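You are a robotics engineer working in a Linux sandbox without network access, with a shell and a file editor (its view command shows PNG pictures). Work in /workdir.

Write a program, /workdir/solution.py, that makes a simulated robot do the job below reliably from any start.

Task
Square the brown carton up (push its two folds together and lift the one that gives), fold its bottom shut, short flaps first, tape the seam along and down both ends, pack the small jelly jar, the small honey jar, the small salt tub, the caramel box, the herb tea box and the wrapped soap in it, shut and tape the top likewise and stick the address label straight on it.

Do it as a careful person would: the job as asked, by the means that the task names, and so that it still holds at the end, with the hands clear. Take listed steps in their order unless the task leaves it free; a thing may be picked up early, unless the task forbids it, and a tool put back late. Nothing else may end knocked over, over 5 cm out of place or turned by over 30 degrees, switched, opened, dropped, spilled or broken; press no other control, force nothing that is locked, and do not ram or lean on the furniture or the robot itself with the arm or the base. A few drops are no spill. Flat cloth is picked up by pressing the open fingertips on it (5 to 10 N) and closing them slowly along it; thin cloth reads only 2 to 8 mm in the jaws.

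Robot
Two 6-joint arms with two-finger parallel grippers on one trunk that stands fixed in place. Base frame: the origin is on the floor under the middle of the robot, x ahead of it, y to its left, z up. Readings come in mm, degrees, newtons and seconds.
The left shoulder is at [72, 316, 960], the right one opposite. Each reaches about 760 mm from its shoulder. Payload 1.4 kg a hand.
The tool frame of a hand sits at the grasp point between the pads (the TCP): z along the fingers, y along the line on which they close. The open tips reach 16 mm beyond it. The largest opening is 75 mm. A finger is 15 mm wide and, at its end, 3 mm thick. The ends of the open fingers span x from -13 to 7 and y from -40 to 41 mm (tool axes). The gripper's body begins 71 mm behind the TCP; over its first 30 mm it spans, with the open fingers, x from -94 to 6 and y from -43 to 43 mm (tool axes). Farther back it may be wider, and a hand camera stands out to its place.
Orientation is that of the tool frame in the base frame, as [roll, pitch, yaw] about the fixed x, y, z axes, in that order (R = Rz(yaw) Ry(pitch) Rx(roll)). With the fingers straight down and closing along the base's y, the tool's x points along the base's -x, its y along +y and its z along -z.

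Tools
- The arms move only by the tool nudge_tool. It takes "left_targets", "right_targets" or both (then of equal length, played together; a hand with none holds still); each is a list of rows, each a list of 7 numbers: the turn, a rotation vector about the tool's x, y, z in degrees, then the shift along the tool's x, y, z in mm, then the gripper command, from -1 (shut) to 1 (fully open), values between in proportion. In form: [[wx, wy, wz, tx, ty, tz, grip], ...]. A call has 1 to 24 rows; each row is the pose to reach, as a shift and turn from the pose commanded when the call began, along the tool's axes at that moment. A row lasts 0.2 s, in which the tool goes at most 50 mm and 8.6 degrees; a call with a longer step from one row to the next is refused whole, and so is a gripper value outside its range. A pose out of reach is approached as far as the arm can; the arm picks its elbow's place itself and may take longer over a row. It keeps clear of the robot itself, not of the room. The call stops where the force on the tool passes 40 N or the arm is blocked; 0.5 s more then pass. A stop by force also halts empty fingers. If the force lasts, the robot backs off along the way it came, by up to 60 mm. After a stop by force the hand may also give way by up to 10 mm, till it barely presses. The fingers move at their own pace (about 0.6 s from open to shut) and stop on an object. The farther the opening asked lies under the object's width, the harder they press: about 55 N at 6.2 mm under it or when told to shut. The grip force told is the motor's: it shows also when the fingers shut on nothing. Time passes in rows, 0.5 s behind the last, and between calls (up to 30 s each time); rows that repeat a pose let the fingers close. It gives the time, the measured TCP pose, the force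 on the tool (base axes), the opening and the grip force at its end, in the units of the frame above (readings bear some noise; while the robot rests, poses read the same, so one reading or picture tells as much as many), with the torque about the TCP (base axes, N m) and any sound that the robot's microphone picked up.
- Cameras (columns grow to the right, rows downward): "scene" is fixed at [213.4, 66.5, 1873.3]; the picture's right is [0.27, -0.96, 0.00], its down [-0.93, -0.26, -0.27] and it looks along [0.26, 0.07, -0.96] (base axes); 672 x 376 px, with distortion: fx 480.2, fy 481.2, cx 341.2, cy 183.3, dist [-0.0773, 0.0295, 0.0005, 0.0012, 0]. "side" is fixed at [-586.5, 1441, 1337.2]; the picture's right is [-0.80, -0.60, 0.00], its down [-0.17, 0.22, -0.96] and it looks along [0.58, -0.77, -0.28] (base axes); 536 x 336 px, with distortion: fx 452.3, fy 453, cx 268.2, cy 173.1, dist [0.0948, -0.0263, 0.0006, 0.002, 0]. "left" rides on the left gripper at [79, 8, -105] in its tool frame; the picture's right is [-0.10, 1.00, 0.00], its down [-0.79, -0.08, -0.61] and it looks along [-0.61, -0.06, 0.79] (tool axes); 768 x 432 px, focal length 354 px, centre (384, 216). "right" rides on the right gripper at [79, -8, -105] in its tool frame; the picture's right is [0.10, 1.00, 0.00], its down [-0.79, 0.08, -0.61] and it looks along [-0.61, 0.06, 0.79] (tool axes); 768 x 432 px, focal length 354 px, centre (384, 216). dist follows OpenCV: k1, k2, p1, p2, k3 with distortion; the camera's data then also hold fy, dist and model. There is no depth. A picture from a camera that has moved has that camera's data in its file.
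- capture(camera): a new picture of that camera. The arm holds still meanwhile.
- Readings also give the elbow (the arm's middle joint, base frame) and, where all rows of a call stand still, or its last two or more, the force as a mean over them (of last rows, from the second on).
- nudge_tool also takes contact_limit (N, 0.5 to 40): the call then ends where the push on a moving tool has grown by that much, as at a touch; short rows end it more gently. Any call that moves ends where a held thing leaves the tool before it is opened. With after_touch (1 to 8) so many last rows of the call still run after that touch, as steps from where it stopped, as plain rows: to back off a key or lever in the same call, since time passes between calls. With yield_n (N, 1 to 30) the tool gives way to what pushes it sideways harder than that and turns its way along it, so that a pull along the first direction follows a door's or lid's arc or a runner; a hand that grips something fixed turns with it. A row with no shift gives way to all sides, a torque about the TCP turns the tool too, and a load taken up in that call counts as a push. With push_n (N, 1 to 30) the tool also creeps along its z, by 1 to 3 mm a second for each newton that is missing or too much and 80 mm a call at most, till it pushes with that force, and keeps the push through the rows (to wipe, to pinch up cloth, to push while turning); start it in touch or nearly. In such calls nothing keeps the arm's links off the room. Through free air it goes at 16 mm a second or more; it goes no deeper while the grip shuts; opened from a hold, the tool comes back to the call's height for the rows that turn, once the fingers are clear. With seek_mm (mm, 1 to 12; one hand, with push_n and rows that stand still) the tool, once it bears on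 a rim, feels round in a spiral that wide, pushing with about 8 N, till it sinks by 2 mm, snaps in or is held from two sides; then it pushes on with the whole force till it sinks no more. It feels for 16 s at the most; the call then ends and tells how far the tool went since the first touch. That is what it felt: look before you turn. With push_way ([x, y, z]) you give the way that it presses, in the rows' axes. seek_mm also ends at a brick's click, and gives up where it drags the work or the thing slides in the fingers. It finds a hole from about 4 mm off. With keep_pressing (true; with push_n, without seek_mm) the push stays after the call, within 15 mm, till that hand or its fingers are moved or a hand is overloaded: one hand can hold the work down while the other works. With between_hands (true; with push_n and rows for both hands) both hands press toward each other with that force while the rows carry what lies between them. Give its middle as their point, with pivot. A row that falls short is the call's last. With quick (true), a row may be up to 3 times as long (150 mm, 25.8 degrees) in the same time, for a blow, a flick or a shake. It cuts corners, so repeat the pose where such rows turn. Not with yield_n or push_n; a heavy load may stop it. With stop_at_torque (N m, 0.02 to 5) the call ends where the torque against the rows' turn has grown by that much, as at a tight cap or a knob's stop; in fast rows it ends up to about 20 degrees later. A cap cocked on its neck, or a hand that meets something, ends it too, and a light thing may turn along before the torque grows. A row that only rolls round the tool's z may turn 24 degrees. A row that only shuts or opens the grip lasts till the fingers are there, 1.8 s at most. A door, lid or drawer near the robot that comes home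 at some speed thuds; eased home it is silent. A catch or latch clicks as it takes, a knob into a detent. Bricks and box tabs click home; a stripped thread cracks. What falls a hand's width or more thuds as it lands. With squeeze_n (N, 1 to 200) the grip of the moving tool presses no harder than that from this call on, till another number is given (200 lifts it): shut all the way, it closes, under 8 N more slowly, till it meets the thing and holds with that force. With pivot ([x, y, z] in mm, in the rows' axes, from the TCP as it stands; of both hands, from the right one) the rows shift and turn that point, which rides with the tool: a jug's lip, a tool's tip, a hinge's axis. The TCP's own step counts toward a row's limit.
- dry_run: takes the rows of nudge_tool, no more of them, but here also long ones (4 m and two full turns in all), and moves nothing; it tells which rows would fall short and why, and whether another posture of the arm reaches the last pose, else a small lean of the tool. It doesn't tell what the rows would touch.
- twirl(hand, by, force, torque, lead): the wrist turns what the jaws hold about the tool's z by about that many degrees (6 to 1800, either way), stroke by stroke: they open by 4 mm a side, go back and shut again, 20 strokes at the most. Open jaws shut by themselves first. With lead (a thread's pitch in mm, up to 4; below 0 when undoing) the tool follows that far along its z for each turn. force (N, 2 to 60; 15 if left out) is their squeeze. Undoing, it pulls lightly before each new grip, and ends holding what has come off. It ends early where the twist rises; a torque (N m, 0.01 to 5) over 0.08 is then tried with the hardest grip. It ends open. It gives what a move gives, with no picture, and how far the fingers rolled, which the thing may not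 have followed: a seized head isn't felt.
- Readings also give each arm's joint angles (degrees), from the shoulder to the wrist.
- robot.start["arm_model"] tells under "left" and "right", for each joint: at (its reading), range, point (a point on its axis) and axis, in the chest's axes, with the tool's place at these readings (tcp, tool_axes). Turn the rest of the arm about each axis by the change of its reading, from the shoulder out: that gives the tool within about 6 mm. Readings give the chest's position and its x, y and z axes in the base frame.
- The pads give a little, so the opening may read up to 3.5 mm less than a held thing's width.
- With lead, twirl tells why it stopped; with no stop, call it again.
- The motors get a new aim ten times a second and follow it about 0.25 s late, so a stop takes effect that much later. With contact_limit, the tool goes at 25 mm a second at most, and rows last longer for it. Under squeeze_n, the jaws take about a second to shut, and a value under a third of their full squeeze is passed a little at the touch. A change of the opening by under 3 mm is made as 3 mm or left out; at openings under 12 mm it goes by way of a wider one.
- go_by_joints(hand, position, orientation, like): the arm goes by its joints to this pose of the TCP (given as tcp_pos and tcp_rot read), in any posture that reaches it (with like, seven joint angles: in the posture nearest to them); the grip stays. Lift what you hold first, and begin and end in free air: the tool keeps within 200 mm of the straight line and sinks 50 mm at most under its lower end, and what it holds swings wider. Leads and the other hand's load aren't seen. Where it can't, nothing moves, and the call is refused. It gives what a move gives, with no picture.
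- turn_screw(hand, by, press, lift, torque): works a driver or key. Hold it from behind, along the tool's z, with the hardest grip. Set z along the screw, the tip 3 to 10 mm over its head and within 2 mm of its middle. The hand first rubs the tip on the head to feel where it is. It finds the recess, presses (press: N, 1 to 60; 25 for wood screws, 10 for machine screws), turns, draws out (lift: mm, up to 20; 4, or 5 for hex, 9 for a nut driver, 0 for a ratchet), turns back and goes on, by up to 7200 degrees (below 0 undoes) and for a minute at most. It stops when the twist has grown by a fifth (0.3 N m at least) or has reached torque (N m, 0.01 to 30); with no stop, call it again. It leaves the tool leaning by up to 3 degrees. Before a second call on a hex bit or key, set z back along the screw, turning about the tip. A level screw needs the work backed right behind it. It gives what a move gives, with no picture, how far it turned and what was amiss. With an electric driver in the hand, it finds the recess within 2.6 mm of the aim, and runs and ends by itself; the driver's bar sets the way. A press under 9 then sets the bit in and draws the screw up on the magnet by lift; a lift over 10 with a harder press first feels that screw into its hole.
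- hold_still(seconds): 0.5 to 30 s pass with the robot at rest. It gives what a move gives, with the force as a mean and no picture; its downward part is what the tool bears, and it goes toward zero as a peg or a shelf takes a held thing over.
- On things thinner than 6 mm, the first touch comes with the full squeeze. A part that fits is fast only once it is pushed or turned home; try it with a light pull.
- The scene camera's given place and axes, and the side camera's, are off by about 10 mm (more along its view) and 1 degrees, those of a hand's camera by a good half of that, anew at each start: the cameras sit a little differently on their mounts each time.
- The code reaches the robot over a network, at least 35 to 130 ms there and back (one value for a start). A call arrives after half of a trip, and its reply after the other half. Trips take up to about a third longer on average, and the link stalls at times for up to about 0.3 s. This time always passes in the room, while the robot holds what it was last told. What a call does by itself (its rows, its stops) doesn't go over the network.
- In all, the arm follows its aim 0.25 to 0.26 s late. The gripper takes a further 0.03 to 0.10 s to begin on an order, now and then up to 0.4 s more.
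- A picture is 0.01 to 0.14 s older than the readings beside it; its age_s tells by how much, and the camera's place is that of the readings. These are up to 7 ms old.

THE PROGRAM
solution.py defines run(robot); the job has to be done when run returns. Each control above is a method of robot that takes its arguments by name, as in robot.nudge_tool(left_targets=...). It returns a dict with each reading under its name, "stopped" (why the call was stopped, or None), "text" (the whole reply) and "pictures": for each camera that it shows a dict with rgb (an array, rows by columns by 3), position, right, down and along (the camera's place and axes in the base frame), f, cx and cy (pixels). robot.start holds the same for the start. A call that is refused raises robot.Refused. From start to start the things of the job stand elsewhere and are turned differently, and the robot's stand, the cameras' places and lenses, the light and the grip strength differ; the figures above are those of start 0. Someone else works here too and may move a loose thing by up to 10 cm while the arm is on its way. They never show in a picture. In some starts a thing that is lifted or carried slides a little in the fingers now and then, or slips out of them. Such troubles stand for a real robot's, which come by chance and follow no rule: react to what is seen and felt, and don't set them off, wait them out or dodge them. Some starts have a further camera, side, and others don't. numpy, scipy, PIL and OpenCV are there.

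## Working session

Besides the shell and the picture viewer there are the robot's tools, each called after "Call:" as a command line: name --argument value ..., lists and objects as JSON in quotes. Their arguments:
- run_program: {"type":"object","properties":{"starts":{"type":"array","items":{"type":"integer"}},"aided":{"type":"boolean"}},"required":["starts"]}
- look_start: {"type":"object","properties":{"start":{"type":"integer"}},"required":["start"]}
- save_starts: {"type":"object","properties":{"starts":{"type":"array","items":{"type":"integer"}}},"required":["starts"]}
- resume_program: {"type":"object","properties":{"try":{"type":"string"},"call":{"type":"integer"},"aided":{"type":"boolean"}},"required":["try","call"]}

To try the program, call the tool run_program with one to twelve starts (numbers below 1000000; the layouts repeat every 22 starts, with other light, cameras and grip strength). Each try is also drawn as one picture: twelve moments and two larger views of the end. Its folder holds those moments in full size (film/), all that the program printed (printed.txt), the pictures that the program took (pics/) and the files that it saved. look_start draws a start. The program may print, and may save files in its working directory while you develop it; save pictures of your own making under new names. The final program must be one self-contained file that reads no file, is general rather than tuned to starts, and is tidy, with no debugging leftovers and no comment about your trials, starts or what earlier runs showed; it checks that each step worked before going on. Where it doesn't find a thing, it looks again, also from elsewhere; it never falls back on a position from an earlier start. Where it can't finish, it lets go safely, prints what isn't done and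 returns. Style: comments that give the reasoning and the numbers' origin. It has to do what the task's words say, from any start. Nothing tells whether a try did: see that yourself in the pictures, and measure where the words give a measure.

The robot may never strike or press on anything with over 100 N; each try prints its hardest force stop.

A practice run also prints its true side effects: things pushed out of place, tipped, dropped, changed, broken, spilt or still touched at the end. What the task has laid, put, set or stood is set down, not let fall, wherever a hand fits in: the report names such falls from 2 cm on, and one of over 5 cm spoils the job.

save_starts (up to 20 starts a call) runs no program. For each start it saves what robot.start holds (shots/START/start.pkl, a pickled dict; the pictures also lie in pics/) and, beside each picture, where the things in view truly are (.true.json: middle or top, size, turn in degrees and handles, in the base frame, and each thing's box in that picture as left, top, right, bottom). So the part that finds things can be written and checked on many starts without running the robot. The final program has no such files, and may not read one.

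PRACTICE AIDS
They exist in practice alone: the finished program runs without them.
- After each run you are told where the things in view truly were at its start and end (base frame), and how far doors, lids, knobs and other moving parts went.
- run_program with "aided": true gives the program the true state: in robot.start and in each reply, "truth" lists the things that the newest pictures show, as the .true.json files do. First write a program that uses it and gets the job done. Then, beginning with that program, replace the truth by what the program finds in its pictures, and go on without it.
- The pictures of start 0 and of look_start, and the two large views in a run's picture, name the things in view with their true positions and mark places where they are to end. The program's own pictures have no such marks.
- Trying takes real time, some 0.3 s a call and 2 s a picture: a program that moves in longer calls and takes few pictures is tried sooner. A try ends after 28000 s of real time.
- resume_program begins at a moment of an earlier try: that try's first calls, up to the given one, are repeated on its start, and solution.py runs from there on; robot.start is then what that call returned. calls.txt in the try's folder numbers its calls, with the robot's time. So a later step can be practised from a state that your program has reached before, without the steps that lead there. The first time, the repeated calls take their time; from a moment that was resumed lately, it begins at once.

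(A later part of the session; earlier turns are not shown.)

```bash
cd /workdir; cat src/e_survey.py; cat src/z_run.py; cat dev/m.py; cat dev/hooks.py
```

```text
# =====================================================================================
# Looking round. The hands take pictures of the flat carton from very different postures:
# as it must come out at one place in all of them, they tell each arm's errors.
# =====================================================================================
# Postures of the right hand, which the left one takes mirrored: TCP, then lean ahead, lean aside, spin, yaw.
REST = (240, -330, 990, 5, 0, 0, 0)
NEAR, FAR = (310, -350, 975, -6, 0, 0, -8), (400, -320, 960, 5, 10, -35, 0)
WIDE, WIDE_FAR = (310, -500, 990, 0, 0, 0, -35), (420, -480, 980, 10, 0, -20, -20)  # the left side has no fence
SIDEWAYS, AHEAD, ROLLED = (350, -290, 935, 0, 40, 30, 0), (290, -300, 980, 40, -10, 20, 0), (340, -300, 950, 40, 20, 100, 0)
ACROSS, OVER, BEYOND = (350, -30, 910, 30, 40, -30, 0), (330, -40, 920, 20, -20, 30, 0), (490, -40, 950, 40, 10, 90, 0)
WATCH = (300, -240, 1000, 25, 0, 0, 48)  # shows the middle of the table and doesn't hide it from above
ASIDE = (300, -335, 1000, 25, 0, 0, 56)  # the same, and clear of the other hand with the carton
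ROUND = ((WIDE, NEAR), (WIDE_FAR, FAR), (SIDEWAYS, ACROSS), (ROLLED, OVER), (ROLLED, BEYOND), (AHEAD, ROLLED),
         (OVER, ROLLED), (BEYOND, AHEAD), (ACROSS, SIDEWAYS), (NEAR, REST))


def posture(arm, numbers):
    x, y, z, ahead, aside, spin, yaw = numbers
    return V(x, y * arm.side, z), tool(ahead, aside * arm.side, spin * arm.side, yaw * arm.side)


def rest(bot, *arms, grip=None):
    """Takes the hands out of the way of the work and of the scene camera."""
    for arm in arms or bot.arms:
        if norm(arm.aim[0] - posture(arm, REST)[0]) > 5:
            bot.go(arm, *posture(arm, REST), grip)


def look_round(bot):
    views = []
    for pair in ((REST, REST),) + ROUND:
        moved = [arm for arm, new in zip(bot.arms, pair) if norm(arm.aim[0] - posture(arm, new)[0]) > 5]
        bot.move_both(*[(*posture(arm, new), 1) for arm, new in zip(bot.arms, pair)], by_joints=True)
        views += [bot.look(arm) for arm in moved + [None] * (not views)]
    return views


def calibrate(bot, views, things, reaches):
    fit(views, things, bot.things, reaches, calibrate=True)
    for view in views:
        view.place()


def rough_errors(arm, views, sheet):
    """Draws errors at random, ever nearer to the best so far: the fit needs the sheet within 30 px to begin with."""
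    rims = [rim(185 + out, 127 + out, 10) for out in (-30, -12, 12, 30)]
    points, signs = local(sheet.x, np.concatenate(rims)), np.repeat((1, 1, -1, -1), len(rims[0]))
    random = np.random.default_rng(0)

    def merit(error):
        for view in views:
            view.eye, view.axes = view.pose(error)
        total, count = sightings(views, card, points)
        return signs @ (total - count / 2) - norm((error - arm.usual) / arm.spread) ** 2

    for scale in (0.7, 0.5, 0.4, 0.3, 0.2):
        arm.error[:] = max([arm.error, *arm.error + scale * arm.spread * random.normal(size=(50, len(arm.error)))], key=merit)


def survey(bot, views):
    for arm in bot.arms:
        find_mount(arm, [v for v in views if v.arm is arm])
    for view in views:
        view.place()
    bot.carton = Sheet()
    poses, score = search(views[:5], bot.carton.probes(), np.arange(250, 720, 12), np.arange(-350, 400, 12), Sheet.yaws)
    if score.max() < 0.25:
        raise Failed('the flat carton is not to be seen')
    bot.carton.x = poses[score.argmax()]
    bot.things = [bot.carton]
    fit([view for view in views if not view.arm], bot.things, reaches=(12, 8, 5))
    for arm in bot.arms:
        rough_errors(arm, [view for view in views if view.arm is arm], bot.carton)
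    calibrate(bot, views, bot.things, (30, 20, 12))
    calibrate(bot, views, bot.things, (8, 5, 3))
    bot.board, bot.gun, bot.label, bot.items = Board(), Gun(), Label(), [Item(name) for name in GOODS]
    bot.fence = find_fence(views)
    bot.room.append(block((600, bot.fence - 100, 1000), (900, 100, 1000)))
    for thing in [bot.board, bot.gun, bot.label] + bot.items:
        locate(bot, views, thing)
        bot.things.append(thing)
    calibrate(bot, views, [t for t in bot.things if t is not bot.board and t.x is not None], (4, 3, 3))
    for thing in bot.things:
        if thing.x is None and thing is not bot.board:
            look_for(bot, thing, views, bot.arms)
    # The table reaches at least as near to the robot as what lies on it.
    bot.edge = min(corners(bot.carton.blocks()[0])[:, 0].min() + 15, min(item.p[0] for item in bot.items) - 30)


def watch(bot, *arms, where=WATCH):
    """Takes the hands to where they see the work."""
    for arm in arms:
        if norm(arm.aim[0] - posture(arm, where)[0]) > 5:
            bot.go(arm, *posture(arm, where), 1)


def look_for(bot, thing, views, arms):
    """Searches for a thing with more and more pictures from these arms: for goods, on the whole table."""
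    for pair in ((WATCH, WATCH), (WIDE, NEAR), (WIDE_FAR, FAR), (SIDEWAYS, ACROSS)):
        for arm in arms:
            bot.go(arm, *posture(arm, pair[arm is bot.right]), 1)
        views = views + [bot.look(camera) for camera in (None, *arms)]
        if locate(bot, views, thing, None if isinstance(thing, Item) else thing.x, 230):
            return
    raise Failed(f'the {thing.name} is not to be seen')


def follow(bot, thing, *cameras):
    """Finds a thing afresh, as it may have been moved, and tells how far.

    A camera is an arm, or None for the scene. If the arms had to go and look for it, the answer is infinite.
    """
    before = thing.x
    views = [bot.look(camera) for camera in cameras]
    if not thing.confirm(views, bot.things, before[:3]) or thing.support < thing.enough[0] + 0.12:
        thing.x = before
        views += [bot.look(camera) for camera in (None, *bot.arms) if camera not in cameras]
        if not locate(bot, views, thing, before):
            look_for(bot, thing, [], [arm for arm in cameras if arm])
            return np.inf
    return norm(thing.x[:2] - before[:2])


def glance(bot, *cameras):
    """Follows the carton while a hand holds and partly hides it. It cannot have gone far, so a poor fit is dropped."""
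    carton, before = bot.carton, bot.carton.x
    fit([bot.look(camera) for camera in cameras], [carton], bot.things, (14, 10, 7, 5, 3), spread=V(10, 10, 5, 3, 4, 4, 4, 4))
    if carton.support < 0.55 or carton.found < 60:
        carton.x = before


def recognise(bot, *cartons, sure=0.75):
    """Looks which of these ways the carton stands, each with its likely place. The first is the one expected."""
    watch(bot, *bot.arms)
    views = [bot.look(camera) for camera in (None, *bot.arms)]

    def merit(carton):
        bot.things[0] = bot.carton = carton
        return locate(bot, views, carton, carton.x) * carton.support

    merits = [merit(cartons[0])]
    if merits[0] < sure:
        merits += [merit(carton) - 0.05 for carton in cartons[1:]]
    bot.things[0] = bot.carton = cartons[np.argmax(merits)]
    LOG('    recognise', bot.carton.state, np.round(merits, 2).tolist(), bot.carton.x.round())
    if max(merits) <= 0:
        look_for(bot, bot.carton, views, bot.arms)


def hover(bot, thing, poses, grip, point=0 * X, also=()):
    """Takes hands to their poses(), which depend on where the thing is, and looks from there until it has stayed put."""
    for _ in range(4):
        for arm, pose in poses().items():
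            bot.go(arm, *pose, grip, point=point)
        if follow(bot, thing, None, *poses(), *also) < 20:
            return
    raise Failed(f'the {thing.name} does not stay in its place')
# =====================================================================================
# The job
# =====================================================================================
def shut_bottom(bot):
    stand_on_flaps(bot)
    fold(bot)


def shut_top(bot):
    slide(bot, bot.places['folding top'] - 4 * Z)
    fold(bot)


STEPS = (('finding the things', lambda bot: survey(bot, look_round(bot))),
         ('squaring the carton up', square_up),
         ('folding its bottom shut', shut_bottom),
         ('taping the bottom', lambda bot: seal(bot, bot.places['bottom'])),
         ('turning the carton over', turn_over),
         ('packing it', pack),
         ('folding its top shut', shut_top),
         ('taping the top', lambda bot: seal(bot, bot.places['top'])),
         ('sticking the label on', stick_label),
         ('putting the tape gun back', return_gun))


def let_go_of_all(bot):
    """Ends all pushes, sets down what the hands hold, and draws them off whatever they touch."""
    bot.move_both(*[(*arm.pose(), None, 0 * X) for arm in bot.arms], rows=4)
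    for arm in bot.arms:
        if arm.held is not None and arm.load:
            if bot.gun not in bot.things and arm is bot.right:
                put_gun(bot)
            else:
                put_aside(bot, arm, packing_zone(bot))
        else:
            bot.move(arm, grip=max(arm.grip, opening(30)))
            back = arm.aim[0] - arm.aim[1][:, 2] * 60
            bot.move(arm, back, arm.reaching(arm.aim[1], back), step=20)


def attempt(bot, step):
    """Runs a step, and tells what kept it from being done."""
    try:
        step(bot)
    except (Failed, bot.robot.Refused) as trouble:
        return str(trouble)


def run(robot):
    bot = Bot(robot)
    for i, (_, step) in enumerate(STEPS):
        if trouble := attempt(bot, step):
            print(f'Stopped: {trouble}. Not done: ' + ', '.join(name for name, _ in STEPS[i:]) + '.')
            attempt(bot, let_go_of_all)
            attempt(bot, return_gun)
            break
    attempt(bot, rest)
def s_long(bot):
    fold_long(bot); check_fold(bot)
def s_home(bot):
    return_gun(bot); rest(bot)
def s_open(bot):
    square_up(bot)
DEV["rolllog"]=1
DSTEPS=[('survey',s_survey),('open',square_up),('stand',stand_on_flaps),
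 ('fold',fold_short),('long',s_long),('seal',lambda b:seal(b,b.places['bottom'])),('turn',turn_over),('pack',pack),
 ('slide',lambda b:slide(b,b.places['folding top']-4*Z)),('fold2',fold_short),('long2',s_long),('seal2',lambda b:seal(b,b.places['top'])),('label',stick_label),('home',s_home)]
def run(robot): stages(robot,DSTEPS)
# ---------------- dev hooks (never in the final file) ----------------
import pickle,glob,sys,time,os,json,traceback
np.set_printoptions(precision=1,suppress=True,linewidth=200)
_log=open('log.txt','w',buffering=1) if os.path.basename(os.getcwd())[:3].isdigit() else sys.stdout
def LOG(*a): print(*a,file=_log)
DEV={'n':0,'truth':{},'tn':{},'pics':[]}
_call=Bot.call
def _c(self,name,**kw):
    r=_call(self,name,**kw); DEV['n']+=1
    if name=='capture':
        for t in r.get('truth',[]): DEV['truth'][t['name']]=t; DEV['tn'][t['name']]=DEV['n']
        DEV['pics'].append(dict(n=DEV['n'],cam=kw['camera'],pic={k:v for k,v in r['pictures'][kw['camera']].items() if k!='rgb'},r=dict({k:v for k,v in self.reading.items() if k not in('pictures','text','arm_model')},truth=r.get('truth',[])),
            arms={a.name:{k:(np.copy(getattr(a,k)) if k in('lag','error') else getattr(a,k)) for k in('lag','error','load','push','held')} for a in self.arms},scene_error=self.scene_error.copy(),stage=DEV.get('stage'),things=[(type(t).__name__,t.name,getattr(t,'state',None),None if t.x is None else np.copy(t.x)) for t in self.things]))
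    if name=='go_by_joints': a=getattr(self,kw['hand']); LOG('      anchored',((a.joints()-a.goal)/STICTION).round(1),round(r['clock']))
    ex=[l for l in r['text'].split('\n') if any(w in l for w in('heard','leant','out of reach','slip','left the'))]
    if ex and ex[0].endswith('heard: rip') and not r.get('stopped'): LOG('   r rip')
    elif r.get('stopped') or ex: LOG('   !',DEV['n'],r.get('stopped') or '',' '.join(ex).replace('out of reach, approached as far as the arm can','')[:150])
    return r
Bot.call=_c
def _who():
    f=sys._getframe(2); o=[]
    while f and len(o)<2:
        if f.f_code.co_name not in('move','move_both','creep','play','_p','<listcomp>','<dictcomp>','<lambda>'): o.append(f'{f.f_code.co_name}')
        f=f.f_back
    return '<'.join(o)
_play=Bot.play
QUIET=('guide','swing')
def _p(self,plans,**kw):
    clear={a:self.clearance(a,np.array([r[0] for r in pl]),(pl[-1][1]+1)*37.5,self.room+[b for t in self.things if t.x is not None and t.name in('instruction board','label') for b in t.blocks()],True).min() for a,pl in plans.items()}
    ok=_play(self,plans,**kw)
    if _who().startswith('go<'):
        for a in plans:
            d=(a.joints()-a.goal)/STICTION
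            if abs(d).max()>2.5: LOG('      dq',d.round(1))
    if _who().split('<')[0] not in QUIET: LOG(f"#{DEV['n']} t{self.reading['clock']:.0f} {_who()}",*[f"| {a.name[0]} {a.at(TIP).round().astype(int)} e{(a.pose()[0]-a.aim[0]).round().astype(int)} f{a.felt(a.push[1] if a.push is not None else TIP).round(1)} g{a.gap:.0f}"+(f' CLEAR{clear[a]:.0f}' if clear[a]<5 else '') for a in plans])
    elif DEV.get('rolllog',0):
        R=self.right; M=rot(Z,self.carton.x[2]); LOG('   r',DEV['n'],roller(self).round(),'e',((R.at(ROLLER_IN_HAND)-R.aim[0]-R.aim[1]@ROLLER_IN_HAND)@M).round(),'p',(R.pushing@M).round(),'L',((self.left.at(TIP)-self.carton.top)@M).round())
    return ok
Bot.play=_p
NAMES={'herb tea box':'herb tea box','jelly jar':'small jelly jar','salt tub':'small salt tub','caramel box':'caramel box','honey jar':'small honey jar','soap':'wrapped soap','label':'address label','tape gun':'red tape gun'}
def err(t,T):
    u=T.get(NAMES.get(t.name))
    if t.name=='flat carton' and 'brown carton' in T: u=T['brown carton']; return t.x-np.r_[(V(*u['centre'])+toward(u['yaw'])*75)[:2],u['yaw']]
    if u is None or t.x is None: return None
    if t.name=='tape gun': return np.r_[t.x[:2]-u['handles'][0][:2],wrap(t.x[2]-u['yaw'])]
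    if t.name=='label': return np.r_[t.x[:2]-u['centre'][:2],wrap(t.x[2]-u['yaw']-90)]
    return np.r_[t.x[:2]-u['centre'][:2],0 if t.round else wrap(t.x[2]-u['yaw'],90 if 'tea' in t.name else 180)]
def ctruth(fresh=3):
    T={k:t for k,t in DEV['truth'].items() if DEV['tn'][k]>DEV['n']-fresh}; o=''
    for k in ('brown carton','brown carton inside'):
        if k in T: t=T[k]; o+=f" {k[6:7]}{k[13:15]} {[int(v) for v in t.get('centre',t.get('top'))]} yaw {t.get('yaw')} tilt {t.get('tilt')};"
    for k,t in sorted(T.items(),key=lambda kt:kt[0].split()[::-1]):
        if 'now' in t: o+=' '+''.join(w[0] for w in k.split()[2:4])+f"={t['now']:.0f}"
    return o
def st(bot,cam='scene'): bot.call('capture',camera=cam); LOG('      TRUE',ctruth(1))
def save(bot,name):
    robot,bot.robot,r=bot.robot,None,bot.reading; bot.reading=None
    pickle.dump((DEV['n'],r['clock'],r['left_tcp_pos'],r['right_tcp_pos'],DEV['truth']),open(f'ck_{name}.key','wb'))
    arms=[{k:v for k,v in a.__dict__.items() if k!='bot'} for a in bot.arms]
    def flat(v):
        if isinstance(v,Thing): return ('THING',id(v),type(v).__name__,{k:(('FN',x.__name__) if callable(x) else x) for k,x in v.__dict__.items()})
        if isinstance(v,Arm): return ('ARM',v.name)
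        return [flat(x) for x in v] if isinstance(v,list) else v
    pickle.dump((arms,{k:flat(v) for k,v in bot.__dict__.items() if k not in('left','right','arms','robot','reading')}),open(f'ck_{name}.pkl','wb'))
    bot.robot,bot.reading=robot,r; LOG(f'CKPT {name} call {DEV["n"]} t {r["clock"]:.0f}')
def load(bot,f):
    arms,rest_=pickle.load(open(f,'rb')); made={}
    for a,d in zip(bot.arms,arms): a.__dict__.update(d)
    def un(v):
        if isinstance(v,tuple) and len(v) and isinstance(v[0],str):
            if v[0]=='FN': return globals()[v[1]]
            if v[0]=='ARM': return getattr(bot,v[1])
            if v[0]=='THING':
                if v[1] not in made: t=made[v[1]]=object.__new__(globals()[v[2]]); t.__dict__.update({k:un(x) for k,x in v[3].items()})
                return made[v[1]]
        return [un(x) for x in v] if isinstance(v,list) else v
    bot.__dict__.update({k:un(v) for k,v in rest_.items()})
    if not bot.greys: bot.greys={k:[V(95,90,86)] for k in('left','right','scene')}
def restore(bot):
    r=bot.reading
    if r['clock']<1: return None
    for f in sorted(sorted(glob.glob('/workdir/runs/*/ck_*.key'))[::-1],key=lambda f:round(abs(pickle.load(open(f,'rb'))[1]-r['clock']),1)):
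        n,c,l,rr,T=pickle.load(open(f,'rb'))
        if abs(c-r['clock'])<1.5 and norm(V(*l)-r['left_tcp_pos'])<1 and norm(V(*rr)-r['right_tcp_pos'])<1:
            load(bot,f[:-3]+'pkl'); DEV['n']=n; DEV['truth']=T; DEV['tn']={k:-99 for k in T}; LOG('restored',f); return os.path.basename(f)[3:-4]
    raise Exception('no checkpoint')
def stages(robot,steps):
    bot=Bot(robot); at=restore(bot)
    try:
        for name,f in steps:
            if at and name!=at: continue
            at=None; DEV['stage']=name; save(bot,name); f(bot)
        save(bot,'end'); print('DONE',round(bot.reading['clock']))
    except Exception as e:
        LOG('FAILED',DEV['stage'],traceback.format_exc()[-900:] if not isinstance(e,Failed) else e); print('FAILED',DEV['stage'],repr(e)[:200])
    pickle.dump(DEV['pics'],open('pics.pkl','wb'))
def report(bot):
    for t in bot.things:
        e=err(t,DEV['truth']); LOG('   ',t.name,None if t.x is None else t.x.round(),'err',e,round(t.support,2),t.found)

_follow=follow
def follow(bot,thing,*cams):
    t0=time.process_time(); d=_follow(bot,thing,*cams)
    LOG(f'    saw {thing.name} {thing.x.round()} moved {d:.0f} sup {thing.support:.2f}/{thing.found} sc {getattr(thing,'score',0):.2f} cpu {time.process_time()-t0:.1f} err',err(thing,DEV['truth']),ctruth(len(cams)) if isinstance(thing,Carton) else ''); return d
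_glance=glance
def glance(bot,*cams):
    x=bot.carton.x; _glance(bot,*cams); t=bot.carton; LOG(f'    glance {t.x.round()} moved {norm(t.x[:2]-x[:2]):.0f} sup {t.support:.2f}/{t.found}',ctruth(len(cams)))
def s_survey(bot):
    survey(bot,look_round(bot)); report(bot); LOG('fence',bot.fence,'edge',bot.edge,bot.scene_error)
def gt(bot):
    bot.call('capture',camera='scene'); g=DEV['truth'].get('red tape gun'); c=bot.carton; _,a,n,_=c.placed(c.x); M=np.c_[a,n,Z]
    LOG('      roller',((bot.right.at(ROLLER_IN_HAND)-c.top)@M).round(),'f',(bot.right.felt(ROLLER_IN_HAND)@M).round(),'gun',groller(g,c,M) if DEV['tn'].get('red tape gun')==DEV['n'] else '',ctruth(1).split('cin')[-1][:62])

def groller(g,c,M):
    h=V(*g['handles'][0]); d=unit(V(*g['centre'])-h); w=unit(np.cross(d@M*V(1,0,1)@M.T,Z)); w=M[:,1]*1.0
    u=rot(w,11)@d; v=rot(w,-90)@u
    return 'true',((h+235*u-33*v-c.top)@M).round().tolist(),g['tilt']

def tt(bot,step):
    if not DEV.get('turnlog'): return
    L,R=bot.arms; m=local(bot.carton.x,V(step[0],0,step[1])); M=rot(Z,bot.carton.x[2])
    bot.call('capture',camera='scene'); T=DEV['truth']; t=T.get('brown carton',{}); u=T.get('brown carton inside',{}); d=(V(*u['top'])-V(*t['centre']))@M
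    LOG([int(v) for v in step],'L',((L.at(TIP)-m)@M).round(),'R',((R.at(PAD)-m)@M).round(),'wall',((V(*t['centre'])-m)@M).round() if DEV['tn']['brown carton']==DEV['n'] else '',round(np.degrees(np.arctan2(d[0],d[2]))) if DEV['tn']['brown carton inside']==DEV['n'] else '')

def it(bot):
    if not hasattr(bot.robot,'capture'): return
    bot.call('capture',camera='scene'); T=DEV['truth']; u=T.get('brown carton inside'); M=rot(Z,bot.carton.x[2])
    LOG('      ITEMS cin',u['top'],*[f"{k[:5]}{((V(*t['centre'])-u['top'])@M).round().astype(int)} t{t.get('tilt')}" for k,n in NAMES.items() for t in [T.get(n)] if t and DEV['tn'][n]==DEV['n'] and norm(V(*t['centre'])-u['top'])<170])

def lt(bot,*cams):
    if not hasattr(bot.robot,'capture'): return
    for c in cams or ('scene',): bot.call('capture',camera=c)
    T=DEV['truth']; t=T['address label']; c=bot.carton; M=rot(Z,c.x[2]); LOG('      LABEL',DEV['n']-DEV['tn']['address label'],t['centre'],((V(*t['centre'])-c.top)@M).round(),round(wrap(t['yaw']+90-T.get('brown carton',{'yaw':0})['yaw'],180)),t['tilt'],t['foot_top_z'],bot.heard); bot.heard=''
```

```bash
cd /workdir; cat src/c_see.py; sed -n 1,135p src/d_things.py; sed -n '/^def locate/,$p' src/d_things.py
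```

```text
# =====================================================================================
# Seeing. Things are unions of convex parts, and their outlines are fitted to colour edges.
# The same fit, with the arms' errors set free, calibrates the arms and the cameras.
# =====================================================================================
FULL = 190  # colour classes are kept as bytes, with room for a third more than a full match


class View:
    """One picture, scaled so that the grey table reads (1, 1, 1), and its camera's place."""

    def __init__(self, picture, bot, arm=None):
        self.K = np.array([[picture['f'], 0, picture['cx']],
                           [0, picture.get('fy', picture['f']), picture['cy']], [0, 0, 1.0]])
        raw = np.asarray(picture['rgb'], np.uint8)
        if picture.get('dist') is not None:
            raw = cv2.undistort(raw, self.K, np.asarray(picture['dist'], float))
        self.raw, self.arm, self.maps = raw, arm, {}
        u, _, vt = np.linalg.svd(np.c_[picture['right'], picture['down'], picture['along']])
        self.told = np.asarray(picture['position'], float), u @ vt
        self.postures = [(a, a.joints(), a.gap) for a in bot.arms]
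        if arm:
            q = arm.joints()
            self.q, self.gap, self.torque = q - PLAY * arm.lag / STICTION, arm.gap, arm.torque(q, arm.push)
            p, R, _ = forward(arm.side, q)
            self.mount = R.T @ (self.told[0] - p), R.T @ self.told[1]
        self.error = arm.error if arm else bot.scene_error
        self.place()
        self.grey = self.table_grey(bot.greys.setdefault(arm.name if arm else 'scene', []))

    @property
    def rgb(self):
        return cv2.GaussianBlur(self.raw.astype(np.float32), (0, 0), 0.7) / self.grey

    def pose(self, error):
        if not self.arm:
            return self.told[0] + error[:3], rv(error[3:]) @ self.told[1]
        p, R, _ = forward(self.arm.side, self.q + error[OFFSET] + error[FLEX] * self.torque)
        T, shift = self.arm.foot(error)
        return T @ (p + R @ (self.mount[0] + error[CAM_SHIFT])) + shift, T @ R @ rv(error[CAM_TURN]) @ self.mount[1]

    def place(self):
        """Takes up the present calibration, and marks what the robot itself hides."""
        self.eye, self.axes = self.pose(self.error)
        self.hidden = np.where(self.raw.max(-1) == 0, 1, 0).astype(np.uint8)
        for arm, q, gap in self.postures:
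            middles, radii = arm.balls(q, gap)
            skip = HAND_BALLS if arm is self.arm else 0
            for pixel, depth, r in zip(*self.project(middles[skip:]), radii[skip:]):
                if depth > 1.5 * r and abs(pixel).max() < 3000:
                    cv2.circle(self.hidden, tuple(map(int, pixel)), int(self.K[0, 0] * (r + 10) / depth), 1, -1)
        if self.arm:
            g = self.gap / 2
            finger = [(7, g - 2, 19), (7, g + 5, 19), (-12, g - 2, 17), (-26, g - 2, -20), (-92, g - 2, -50),
                      (8, g + 32, -50), (8, g + 32, -72), (8, g - 2, -72)]
            slides = [(x, y, z) for x in (8, -94) for y in (-g - 30, g + 30) for z in (-60, -72)]
            for part in (V(*finger), V(*finger) * V(1, -1, 1), V(*slides)):
                Q = (part - self.mount[0] - self.error[CAM_SHIFT]) @ self.mount[1] @ self.K.T
                fill(self.hidden, Q[:, :2] / Q[:, 2:])

    def project(self, points):
        Q = (points - self.eye) @ self.axes @ self.K.T
        return Q[..., :2] / np.maximum(Q[..., 2:], 1), Q[..., 2]

    def ray(self, pixels):
        return np.c_[pixels, np.ones(len(pixels))] @ np.linalg.inv(self.K).T @ self.axes.T

    def sample(self, image, points):
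        """The picture's values at these points, and which of the points are in sight."""
        pixels, depth = self.project(points)
        height, width = self.hidden.shape
        u, v = np.rint(np.clip(pixels, -1, 2000)).astype(int).T
        u, v = u.T, v.T
        seen = (depth > 30) & (u >= 0) & (v >= 0) & (u < width) & (v < height)
        u, v = u * seen, v * seen
        return image[v, u], seen & (self.hidden[v, u] == 0)

    def table_grey(self, known):
        """The table's colour. A camera keeps its cast, so a picture with little table in it takes that of the others."""
        rgb, seen = self.sample(self.raw, grid(np.arange(330, 760, 8), np.arange(-540, 640, 8), [TABLE]))
        rgb = rgb[seen] + 1.0
        dull = rgb[(np.ptp(rgb, axis=1) < 0.22 * rgb.max(1)) & (rgb.max(1) > 50)]
        if len(dull) > 100:
            known.append(np.median(dull, 0))
        return np.float32(known[-1] if len(dull) > 100 else np.median(known or self.raw.reshape(-1, 3), 0))

    def map(self, colour):
        """How well each pixel fits a colour class, from 0 to FULL."""
        if colour not in self.maps:
            r, g, b = np.moveaxis(self.rgb, -1, 0)
            total = r + g + b + 0.3  # the constant keeps the grain of dark pixels out
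            self.maps[colour] = (FULL * colour((r - b) / total, (2 * g - r - b) / total, total / 3.3)).astype(np.uint8)
        return self.maps[colour]


def sightings(views, colour, points):
    """The sum of a colour class over the views that show each point, and their number."""
    samples = [view.sample(view.map(colour), points) for view in views]
    return sum(value * seen / FULL for value, seen in samples), sum(seen for _, seen in samples)


def fill(image, pixels):
    hull = cv2.convexHull(np.clip(pixels * 4, -30000, 30000).astype(np.int32))
    cv2.fillConvexPoly(image, hull, 1, shift=2)


def ramp(x, zero, one):
    return np.clip((x - zero) / (one - zero), 0, 1)


class Thing:
    """Something to be seen: x holds its pose, `spread` how far a fit may expect to move each entry."""
    spread = V(25, 25, 15)
    reaches, enough = (12, 8, 5, 3), (0.45, 15)  # for a fit: the search widths, and the least support and points
    yaws, turns = (0,), (0,)  # the headings that a search tries, and those that the fits after it add

    def __init__(self, name, colour, x=None):
        self.name, self.colour, self.x = name, colour, x
        self.support = 0.0  # the share of its visible outline that the last fit found
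        self.found = 0  # the number of outline points that it found

    @property
    def p(self):
        return V(self.x[0], self.x[1], TABLE)

    def parts(self, x):
        raise NotImplementedError

    def bulk(self):
        """The parts that can hide other things."""
        return self.parts(self.x)

    def confirm(self, views, others, pose):
        """Fits the outline from this pose on, and tells whether enough of it was there."""
        self.x = pose if self.x is None else np.r_[pose, self.x[3:]]
        fit(views, [self], others, self.reaches)
        return self.support > self.enough[0] and self.found > self.enough[1]


def outline(view, thing, others):
    """Points every 5 px on the thing's outline: the corners they lie between, pixels, normals."""
    shape = view.hidden.shape
    own, hidden = np.zeros(shape, np.uint8), view.hidden.copy()
    for other in others:
        if other is not thing and other.x is not None:
            for part in other.bulk():
                pixels, depth = view.project(part)
                if depth.min() > 20:
                    fill(hidden, pixels + 3 * unit(pixels - pixels.mean(0)))
    rows, first = [], 0
    for part in thing.parts(thing.x):
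        pixels, depth = view.project(part)
        if depth.min() > 20:
            fill(own, pixels)
            hull = cv2.convexHull(pixels.astype(np.float32), returnPoints=False)[:, 0]
            for i, j in zip(hull, np.roll(hull, -1)):
                edge = pixels[j] - pixels[i]
                count = min(int(norm(edge) / 5 + 0.6), 200)
                if count:
                    t = (np.arange(count) + 0.5) / count
                    normal = unit(V(edge[1], -edge[0]))
                    # Even steps in the picture are uneven along the edge itself.
                    rows.append(np.c_[np.full((count, 2), (first + i, first + j)),
                                      t * depth[i] / (t * depth[i] + (1 - t) * depth[j]),
                                      pixels[i] + t[:, None] * edge, np.tile(normal, (count, 1))])
        first += len(part)
    rows = np.concatenate(rows) if rows else np.zeros((0, 7))
    rows = rows[(rows[:, 3:5] > 6).all(1) & (rows[:, 3:5] < V(*shape[::-1]) - 7).all(1)]
    u, v = np.rint(rows[:, 3:5] + 2.5 * rows[:, 5:]).astype(int).T
    return rows[(own[v, u] == 0) & (hidden[v, u] == 0)], hidden


def find_edges(image, hidden, rows, reach):
    """For each outline point, how far out along its normal the colour steps down, and how much."""
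    half = max(2.0, reach / 3)
    steps = np.arange(-reach - half, reach + half + 0.01, half / 4)
    grid = (rows[:, None, 3:5] + rows[:, None, 5:] * steps[:, None]).astype(np.float32)
    values = cv2.remap(image, grid[..., 0], grid[..., 1], cv2.INTER_LINEAR)
    blind = cv2.remap(hidden, grid[..., 0], grid[..., 1], cv2.INTER_NEAREST, borderValue=1)
    window = np.lib.stride_tricks.sliding_window_view
    drop = window(values, 9, 1) @ V(1, 1, 1, 1, 0, -1, -1, -1, -1) / (4 * FULL) * (window(blind, 9, 1).max(-1) == 0)
    steps = steps[4:-4]
    k = (drop * (1 - 0.3 * abs(steps) / reach)).argmax(1)
    i, inner = np.arange(len(k)), k.clip(1, len(steps) - 2)
    a, b, c = drop[i, inner - 1], drop[i, inner], drop[i, inner + 1]
    offset = steps[inner] + half / 4 * np.clip(0.5 * (a - c) / np.minimum(a - 2 * b + c, -1e-6), -1, 1)
    return offset, b * (k == inner)


SCENE_SPREAD = V(8, 8, 15, 0.8, 0.8, 0.8)  # the scene camera is told to about 10 mm and 1 degree
SHAKE = V(1, 1, 1, 0.15, 0.15, 0.15)  # what calibration leaves of one picture's own error


def fit(views, things, others=(), reaches=(12, 8, 5, 3, 3), calibrate=False, spread=None):
    """Gauss-Newton fit of the things' poses, with the edges searched ever nearer (px)."""
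    cameras = {v.arm: v.error for v in views} if calibrate else {}
    errors = list(cameras.values())
    shakes = [np.zeros(6) for _ in views]
    for t in things:
        t.x = np.array(t.x, float)
    unknown = errors + [t.x for t in things] + shakes
    sigma = np.concatenate([arm.spread if arm else SCENE_SPREAD for arm in cameras]
                           + [t.spread if spread is None else spread for t in things] + [SHAKE] * len(views))
    first = dict(zip(map(id, unknown), np.cumsum([0] + [len(u) for u in unknown])))
    prior = np.concatenate([arm.usual if arm else np.zeros(6) for arm in cameras] + unknown[len(errors):])

    def columns(u):
        return slice(first[id(u)], first[id(u)] + len(u))

    for reach in reaches:
        H, g = np.diag(sigma ** -2.0), (prior - np.concatenate(unknown)) / sigma ** 2
        points = [np.concatenate(t.parts(t.x)) for t in things]
        slopes = [np.stack([(np.concatenate(t.parts(t.x + 0.1 * d)) - P) / 0.1 for d in np.eye(len(t.x))], -1)
                  for t, P in zip(things, points)]
        counts = np.zeros((len(things), 2))
        for view, shake in zip(views, shakes):
            eye, axes = view.pose(view.error)
            view.eye, view.axes = eye + shake[:3], rv(shake[3:]) @ axes
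            if calibrate:
                moved = [view.pose(view.error + 0.01 * d) for d in np.eye(len(view.error))]
                sway = np.array([np.r_[e - eye, rotvec(a @ axes.T)] for e, a in moved]).T / 0.01
            for thing, P, dP, count in zip(things, points, slopes, counts):
                rows, hidden = outline(view, thing, others)
                if len(rows) < 3:
                    continue
                zoom = view.K[0, 0] / norm(thing.p - view.eye)  # px per mm
                offset, drop = find_edges(view.map(thing.colour), hidden, rows, max(3, reach * min(1, 1.5 * zoom)))
                i, j, t = rows[:, 0].astype(int), rows[:, 1].astype(int), rows[:, 2:3]
                sight = P[i] * (1 - t) + P[j] * t - view.eye
                n = rows[:, 5:]
                pull = np.c_[n, -(n * rows[:, 3:5]).sum(1)] @ view.K @ view.axes.T / (sight @ view.axes[:, 2:])
                J = np.zeros((len(rows), len(prior)))
                J[:, columns(thing.x)] = np.einsum('ni,nik->nk', pull, dP[i] * (1 - t[..., None]) + dP[j] * t[..., None])
                J[:, columns(shake)] = -np.c_[pull, np.radians(np.cross(sight, pull))]
                if calibrate:
                    J[:, columns(view.error)] = J[:, columns(shake)] @ sway
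                scale = max(1.0, reach / 3)
                weight = ramp(drop, 0.15, 0.45) / (scale ** 2 + offset ** 2)
                H += J.T @ (J * weight[:, None])
                g += J.T @ (weight * offset)
                count += ((drop > 0.2) & (abs(offset) < 2)).sum(), len(rows)
        step = np.linalg.solve(H, g)
        for u in unknown:
            u += step[columns(u)]
    for arm in filter(None, cameras):
        arm.recalibrate()
    for view in views:
        view.eye, view.axes = view.pose(view.error)
    doubt = np.sqrt(np.diag(np.linalg.inv(H)))
    for thing, (found, tried) in zip(things, counts):
        thing.found, thing.support, thing.doubt = int(found), found / max(tried, 1), doubt[columns(thing.x)]


def search(views, probes, xs, ys, yaws, taken=()):
    """Scores poses on a grid by probes: groups of (points in the thing's axes, colour, wanted 1 or 0).

    Each group gives the mean agreement over all sightings of its points; the worst group counts most.
    """
    poses = np.stack(np.meshgrid(xs, ys, yaws, indexing='ij'), -1).reshape(-1, 3).astype(float)
    score = np.ones(len(poses))
    for box in taken:
        score *= block_distance(poses * LEVEL + Z * box[0][2], box) > 12
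    alive = np.nonzero(score)[0]
    for points, colour, wanted in probes if len(alive) else ():
        for some in np.array_split(alive, len(alive) // 8000 + 1):
            along = toward(poses[some, 2])[:, None]
            world = (poses[some, None] * LEVEL + along * points[:, :1]
                     + np.cross(Z, along) * points[:, 1:2] + Z * (TABLE + points[:, 2:]))
            total, count = (a.sum(1) for a in sightings(views, colour, world))
            score[some] *= (total if wanted else count - total) / (count + 0.3 * len(points))
        keep = score[alive] > 0.25 * score[alive].max()
        score[alive[~keep]] = 0
        alive = alive[keep]
        if not len(alive):
            break
    return poses, score


def grid(xs, ys, zs):
    return np.stack(np.meshgrid(xs, ys, zs, indexing='ij'), -1).reshape(-1, 3).astype(float)


def find_mount(arm, views):
    """Where the camera sits on the hand, from the two open fingertips.

    They are what stays dark in all pictures. Their ends lie at (4.3, +-39, 16) in tool axes.
    """
    grey = np.max([v.rgb.mean(-1) for v in views], 0)
    dark = (grey < 0.5 * (np.percentile(grey[300:350, 150:620], 20) + np.median(grey[110:150, 220:550])))
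    count, labels = cv2.connectedComponents(dark.astype(np.uint8))
    tips = []
    for x0, x1 in ((220, 384), (384, 550)):
        finger = np.bincount(labels[260:300, x0:x1].ravel(), minlength=count + 1)[1:].argmax() + 1
        ys, xs = np.nonzero(labels[:, x0:x1] == finger)
        if len(ys):
            tips.append((x0 + xs[ys <= ys.min() + 2].mean(), ys.min() - 1.0, 1))
    if len(tips) == 2:
        view = views[0]
        rays = unit(V(*tips) @ np.linalg.inv(view.K).T @ view.mount[1].T)
        across = [np.eye(3) - np.outer(r, r) for r in rays]
        ends = [V(4.3, k * (view.gap / 2 + 1.5), 16) for k in (-1, 1)]
        eye = np.linalg.solve(sum(across), sum(A @ e for A, e in zip(across, ends)))
        if norm(eye - view.mount[0]) < 40 and max(norm(A @ (e - eye)) for A, e in zip(across, ends)) < 1.5:
            arm.error[CAM_SHIFT] = arm.usual[CAM_SHIFT] = eye - view.mount[0]
            arm.spread[CAM_SHIFT] = 0.7
            return True
    return False


# =====================================================================================
# The things of the job. Sizes are measured; colour classes take
# warm = (r - b) / sum, green = (2 g - r - b) / sum and the brightness, all against the table.
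# =====================================================================================
def card(warm, green, bright):
    return ramp(warm, 0.04, 0.18)


def lit_card(warm, green, bright):
    return np.clip(warm * bright / 0.22, 0, 1.3)


def brown(warm, green, bright):
    return np.minimum(ramp(warm, 0.05, 0.11), ramp(abs(green), 0.11, 0.07))


def vivid(warm, green, bright):
    return ramp(np.hypot(warm, green), 0.03, 0.17)


def grey(warm, green, bright):
    return np.minimum(ramp(np.hypot(warm, green), 0.07, 0.035), ramp(bright, 1.7, 1.3))


def gold(warm, green, bright):
    return np.minimum(ramp(warm, 0.07, 0.13), ramp(green, 0.045, 0.085))


def amber(warm, green, bright):
    return np.minimum(ramp(warm, 0.15, 0.25), ramp(green, -0.03, 0.01))


def orange(warm, green, bright):
    return np.minimum(ramp(warm, 0.22, 0.3), ramp(abs(green + 0.07), 0.09, 0.05))


def red(warm, green, bright):
    return ramp(green, -0.12, -0.22)


def blue(warm, green, bright):
    return ramp(warm, -0.05, -0.16)


def leaf(warm, green, bright):
    return ramp(green - warm, 0.03, 0.13)


def white(warm, green, bright):
    return np.minimum(ramp(bright, 0.95, 1.65), ramp(np.hypot(warm, green), 0.13, 0.07))


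def dark(warm, green, bright):
    return np.minimum(ramp(bright, 0.9, 0.7), ramp(warm, 0.0, -0.06))


LONG, SHORT, FLAP, CARD = 220.0, 150.0, 76.0, 4.0
HALF = SHORT / 2 + CARD  # from the seam to a long wall's outside
RIM = {'a': 47.0, 'n': 50.5}  # the flaps' creases over the walls' middle: short and long flaps
FLAPS = ('a+', 'a-', 'n+', 'n-')


class Carton(Thing):
    """x: the walls' middle (2), the long walls' heading, the walls' angle (90 is square), 4 flap angles.

    a runs along the long walls and n across them; a flap is named by the side that it hangs on.
    Lying on a long wall or on end, it has the flaps at work toward the robot; otherwise they are on top.
    """
    spread = V(25, 25, 10, 10, 6, 6, 6, 6)
    reaches, enough = (20, 14, 10, 7, 5, 3), (0.45, 60)

    def __init__(self, x, state):
        super().__init__('carton', card, np.array(x, float))
        self.state = state  # 'lying', 'on flaps', 'on end' or 'upright'

    def placed(self, x):
        """The middle and the axes: along the long walls, across them, toward the flaps at work."""
        a = toward(x[2])
        if self.state == 'lying':
            return V(x[0], x[1], TABLE + CARD + SHORT / 2 * sind(x[3])), a, Z, np.cross(a, Z)
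        if self.state == 'on end':
            return V(x[0], x[1], TABLE + CARD + LONG / 2), Z, np.cross(Z, a), -a
        return V(x[0], x[1], TABLE + RIM['n'] + (FLAP if self.state == 'on flaps' else CARD)), a, np.cross(Z, a), Z

    def panels(self, x):
        """Blocks for the walls, the flaps at work and the other flaps."""
        middle, a, n, w = self.placed(x)
        d = n * sind(x[3]) + a * cosd(x[3])
        walls, flaps, lower = [], [], []
        for key, angle in zip(FLAPS, x[4:]):
            sign, rim = (1 if key[1] == '+' else -1), RIM[key[0]]
            run, length, shift = (d, SHORT, a * LONG / 2) if key[0] == 'a' else (a, LONG, d * SHORT / 2)
            out = np.cross(run, w)
            out = out * np.sign(out @ shift) * sign
            wall = middle + sign * shift + out * CARD / 2
            walls.append(block(wall, (length / 2, rim, CARD / 2), np.c_[run, w, out]))
            for group, up, t in ((flaps, w, angle), (lower, -w, 90 * (self.state in ('on end', 'upright')))):
                reach, face = up * cosd(t) - out * sind(t), up * sind(t) + out * cosd(t)
                hinge = wall + up * rim - out * CARD / 2
                group.append(block(hinge + reach * FLAP / 2 + face * CARD / 2,
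                                   (length / 2 - 3, FLAP / 2, CARD / 2), np.c_[run, reach, face]))
        return walls, flaps, lower

    def parts(self, x):
        return [corners(b) for group in self.panels(x) for b in group]

    def blocks(self):
        return sum(self.panels(self.x), [])

    @property
    def yaws(self):
        return self.x[2] + np.arange(-48, 49, 8)

    def probes(self):
        walls, flaps, lower = self.panels(np.r_[0, 0, 0, self.x[3:]])
        inside = np.concatenate([corners(block(b[0], b[1] * V(.8, .7, 0), b[2]))[::2] for b in walls + lower])
        outside = np.concatenate([corners(b) for b in walls]) * V(1.35, 1.45, 0)
        if self.state == 'lying':
            outside = grid((-145, 145), (-100, 0, 100), [0])
        if self.state == 'on end':
            outside = grid((-110, -40, 30), (-115, 115), [220])
        return [(inside - Z * TABLE, card, 1), (outside[::4 if len(outside) > 8 else 1], card, 0)]

    @property
    def top(self):
        """The middle of the face that the shut flaps make."""
        return self.placed(self.x)[0] + Z * (RIM['n'] + 2)

    def expect(self, **angles):
        """Sets flap angles, named far (a+), near (a-), left (n+) and right (n-)."""
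        for name, angle in angles.items():
            self.x[4 + ('far', 'near', 'left', 'right').index(name)] = angle


class Sheet(Thing):
def locate(bot, views, thing, near=None, within=130):
    """Searches the table, or the part round `near`, and fits the best match. Tells whether it is convincing."""
    xs, ys = (np.arange(230, 960, 10), np.arange(-650, 800, 10)) if near is None else \
        (np.arange(c - within, c + within + 1, 10) for c in near[:2])
    poses, score = search(views, thing.probes(), xs, ys, thing.yaws, bot.obstacles(thing))
    before, trials = thing.x, [(False, 0, 0, thing.x)]
    for _ in range(3):
        pose, thing.score = poses[score.argmax()], score.max()
        if thing.score < 0.015 or max(trial[:2] for trial in trials) > (True, thing.enough[0] + 0.12):
            break
        for turn in thing.turns:
            thing.x = before
            trials.append((thing.confirm(views, bot.things, pose + Z * turn), thing.support, thing.found, thing.x))
        score = score * (norm((poses - pose) * V(1, 1, 2 * (len(thing.yaws) > 1))) > 40)
    good, thing.support, thing.found, x = max(trials, key=lambda trial: trial[:2])
    thing.x = x if good else before
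    return good


def find_fence(views):
    """The y at which the grey table ends on the right. A fence may stand right there."""
    ys = np.arange(-440, -800, -10.0)
    points = grid(np.arange(430, 800, 20), ys, [TABLE]).reshape(-1, len(ys), 3)
    total, count = (a.sum(0) for a in sightings(views, grey, points))
    share = total / (count + 1)
    return ys[np.cumsum(share - 0.45).argmax()]
```

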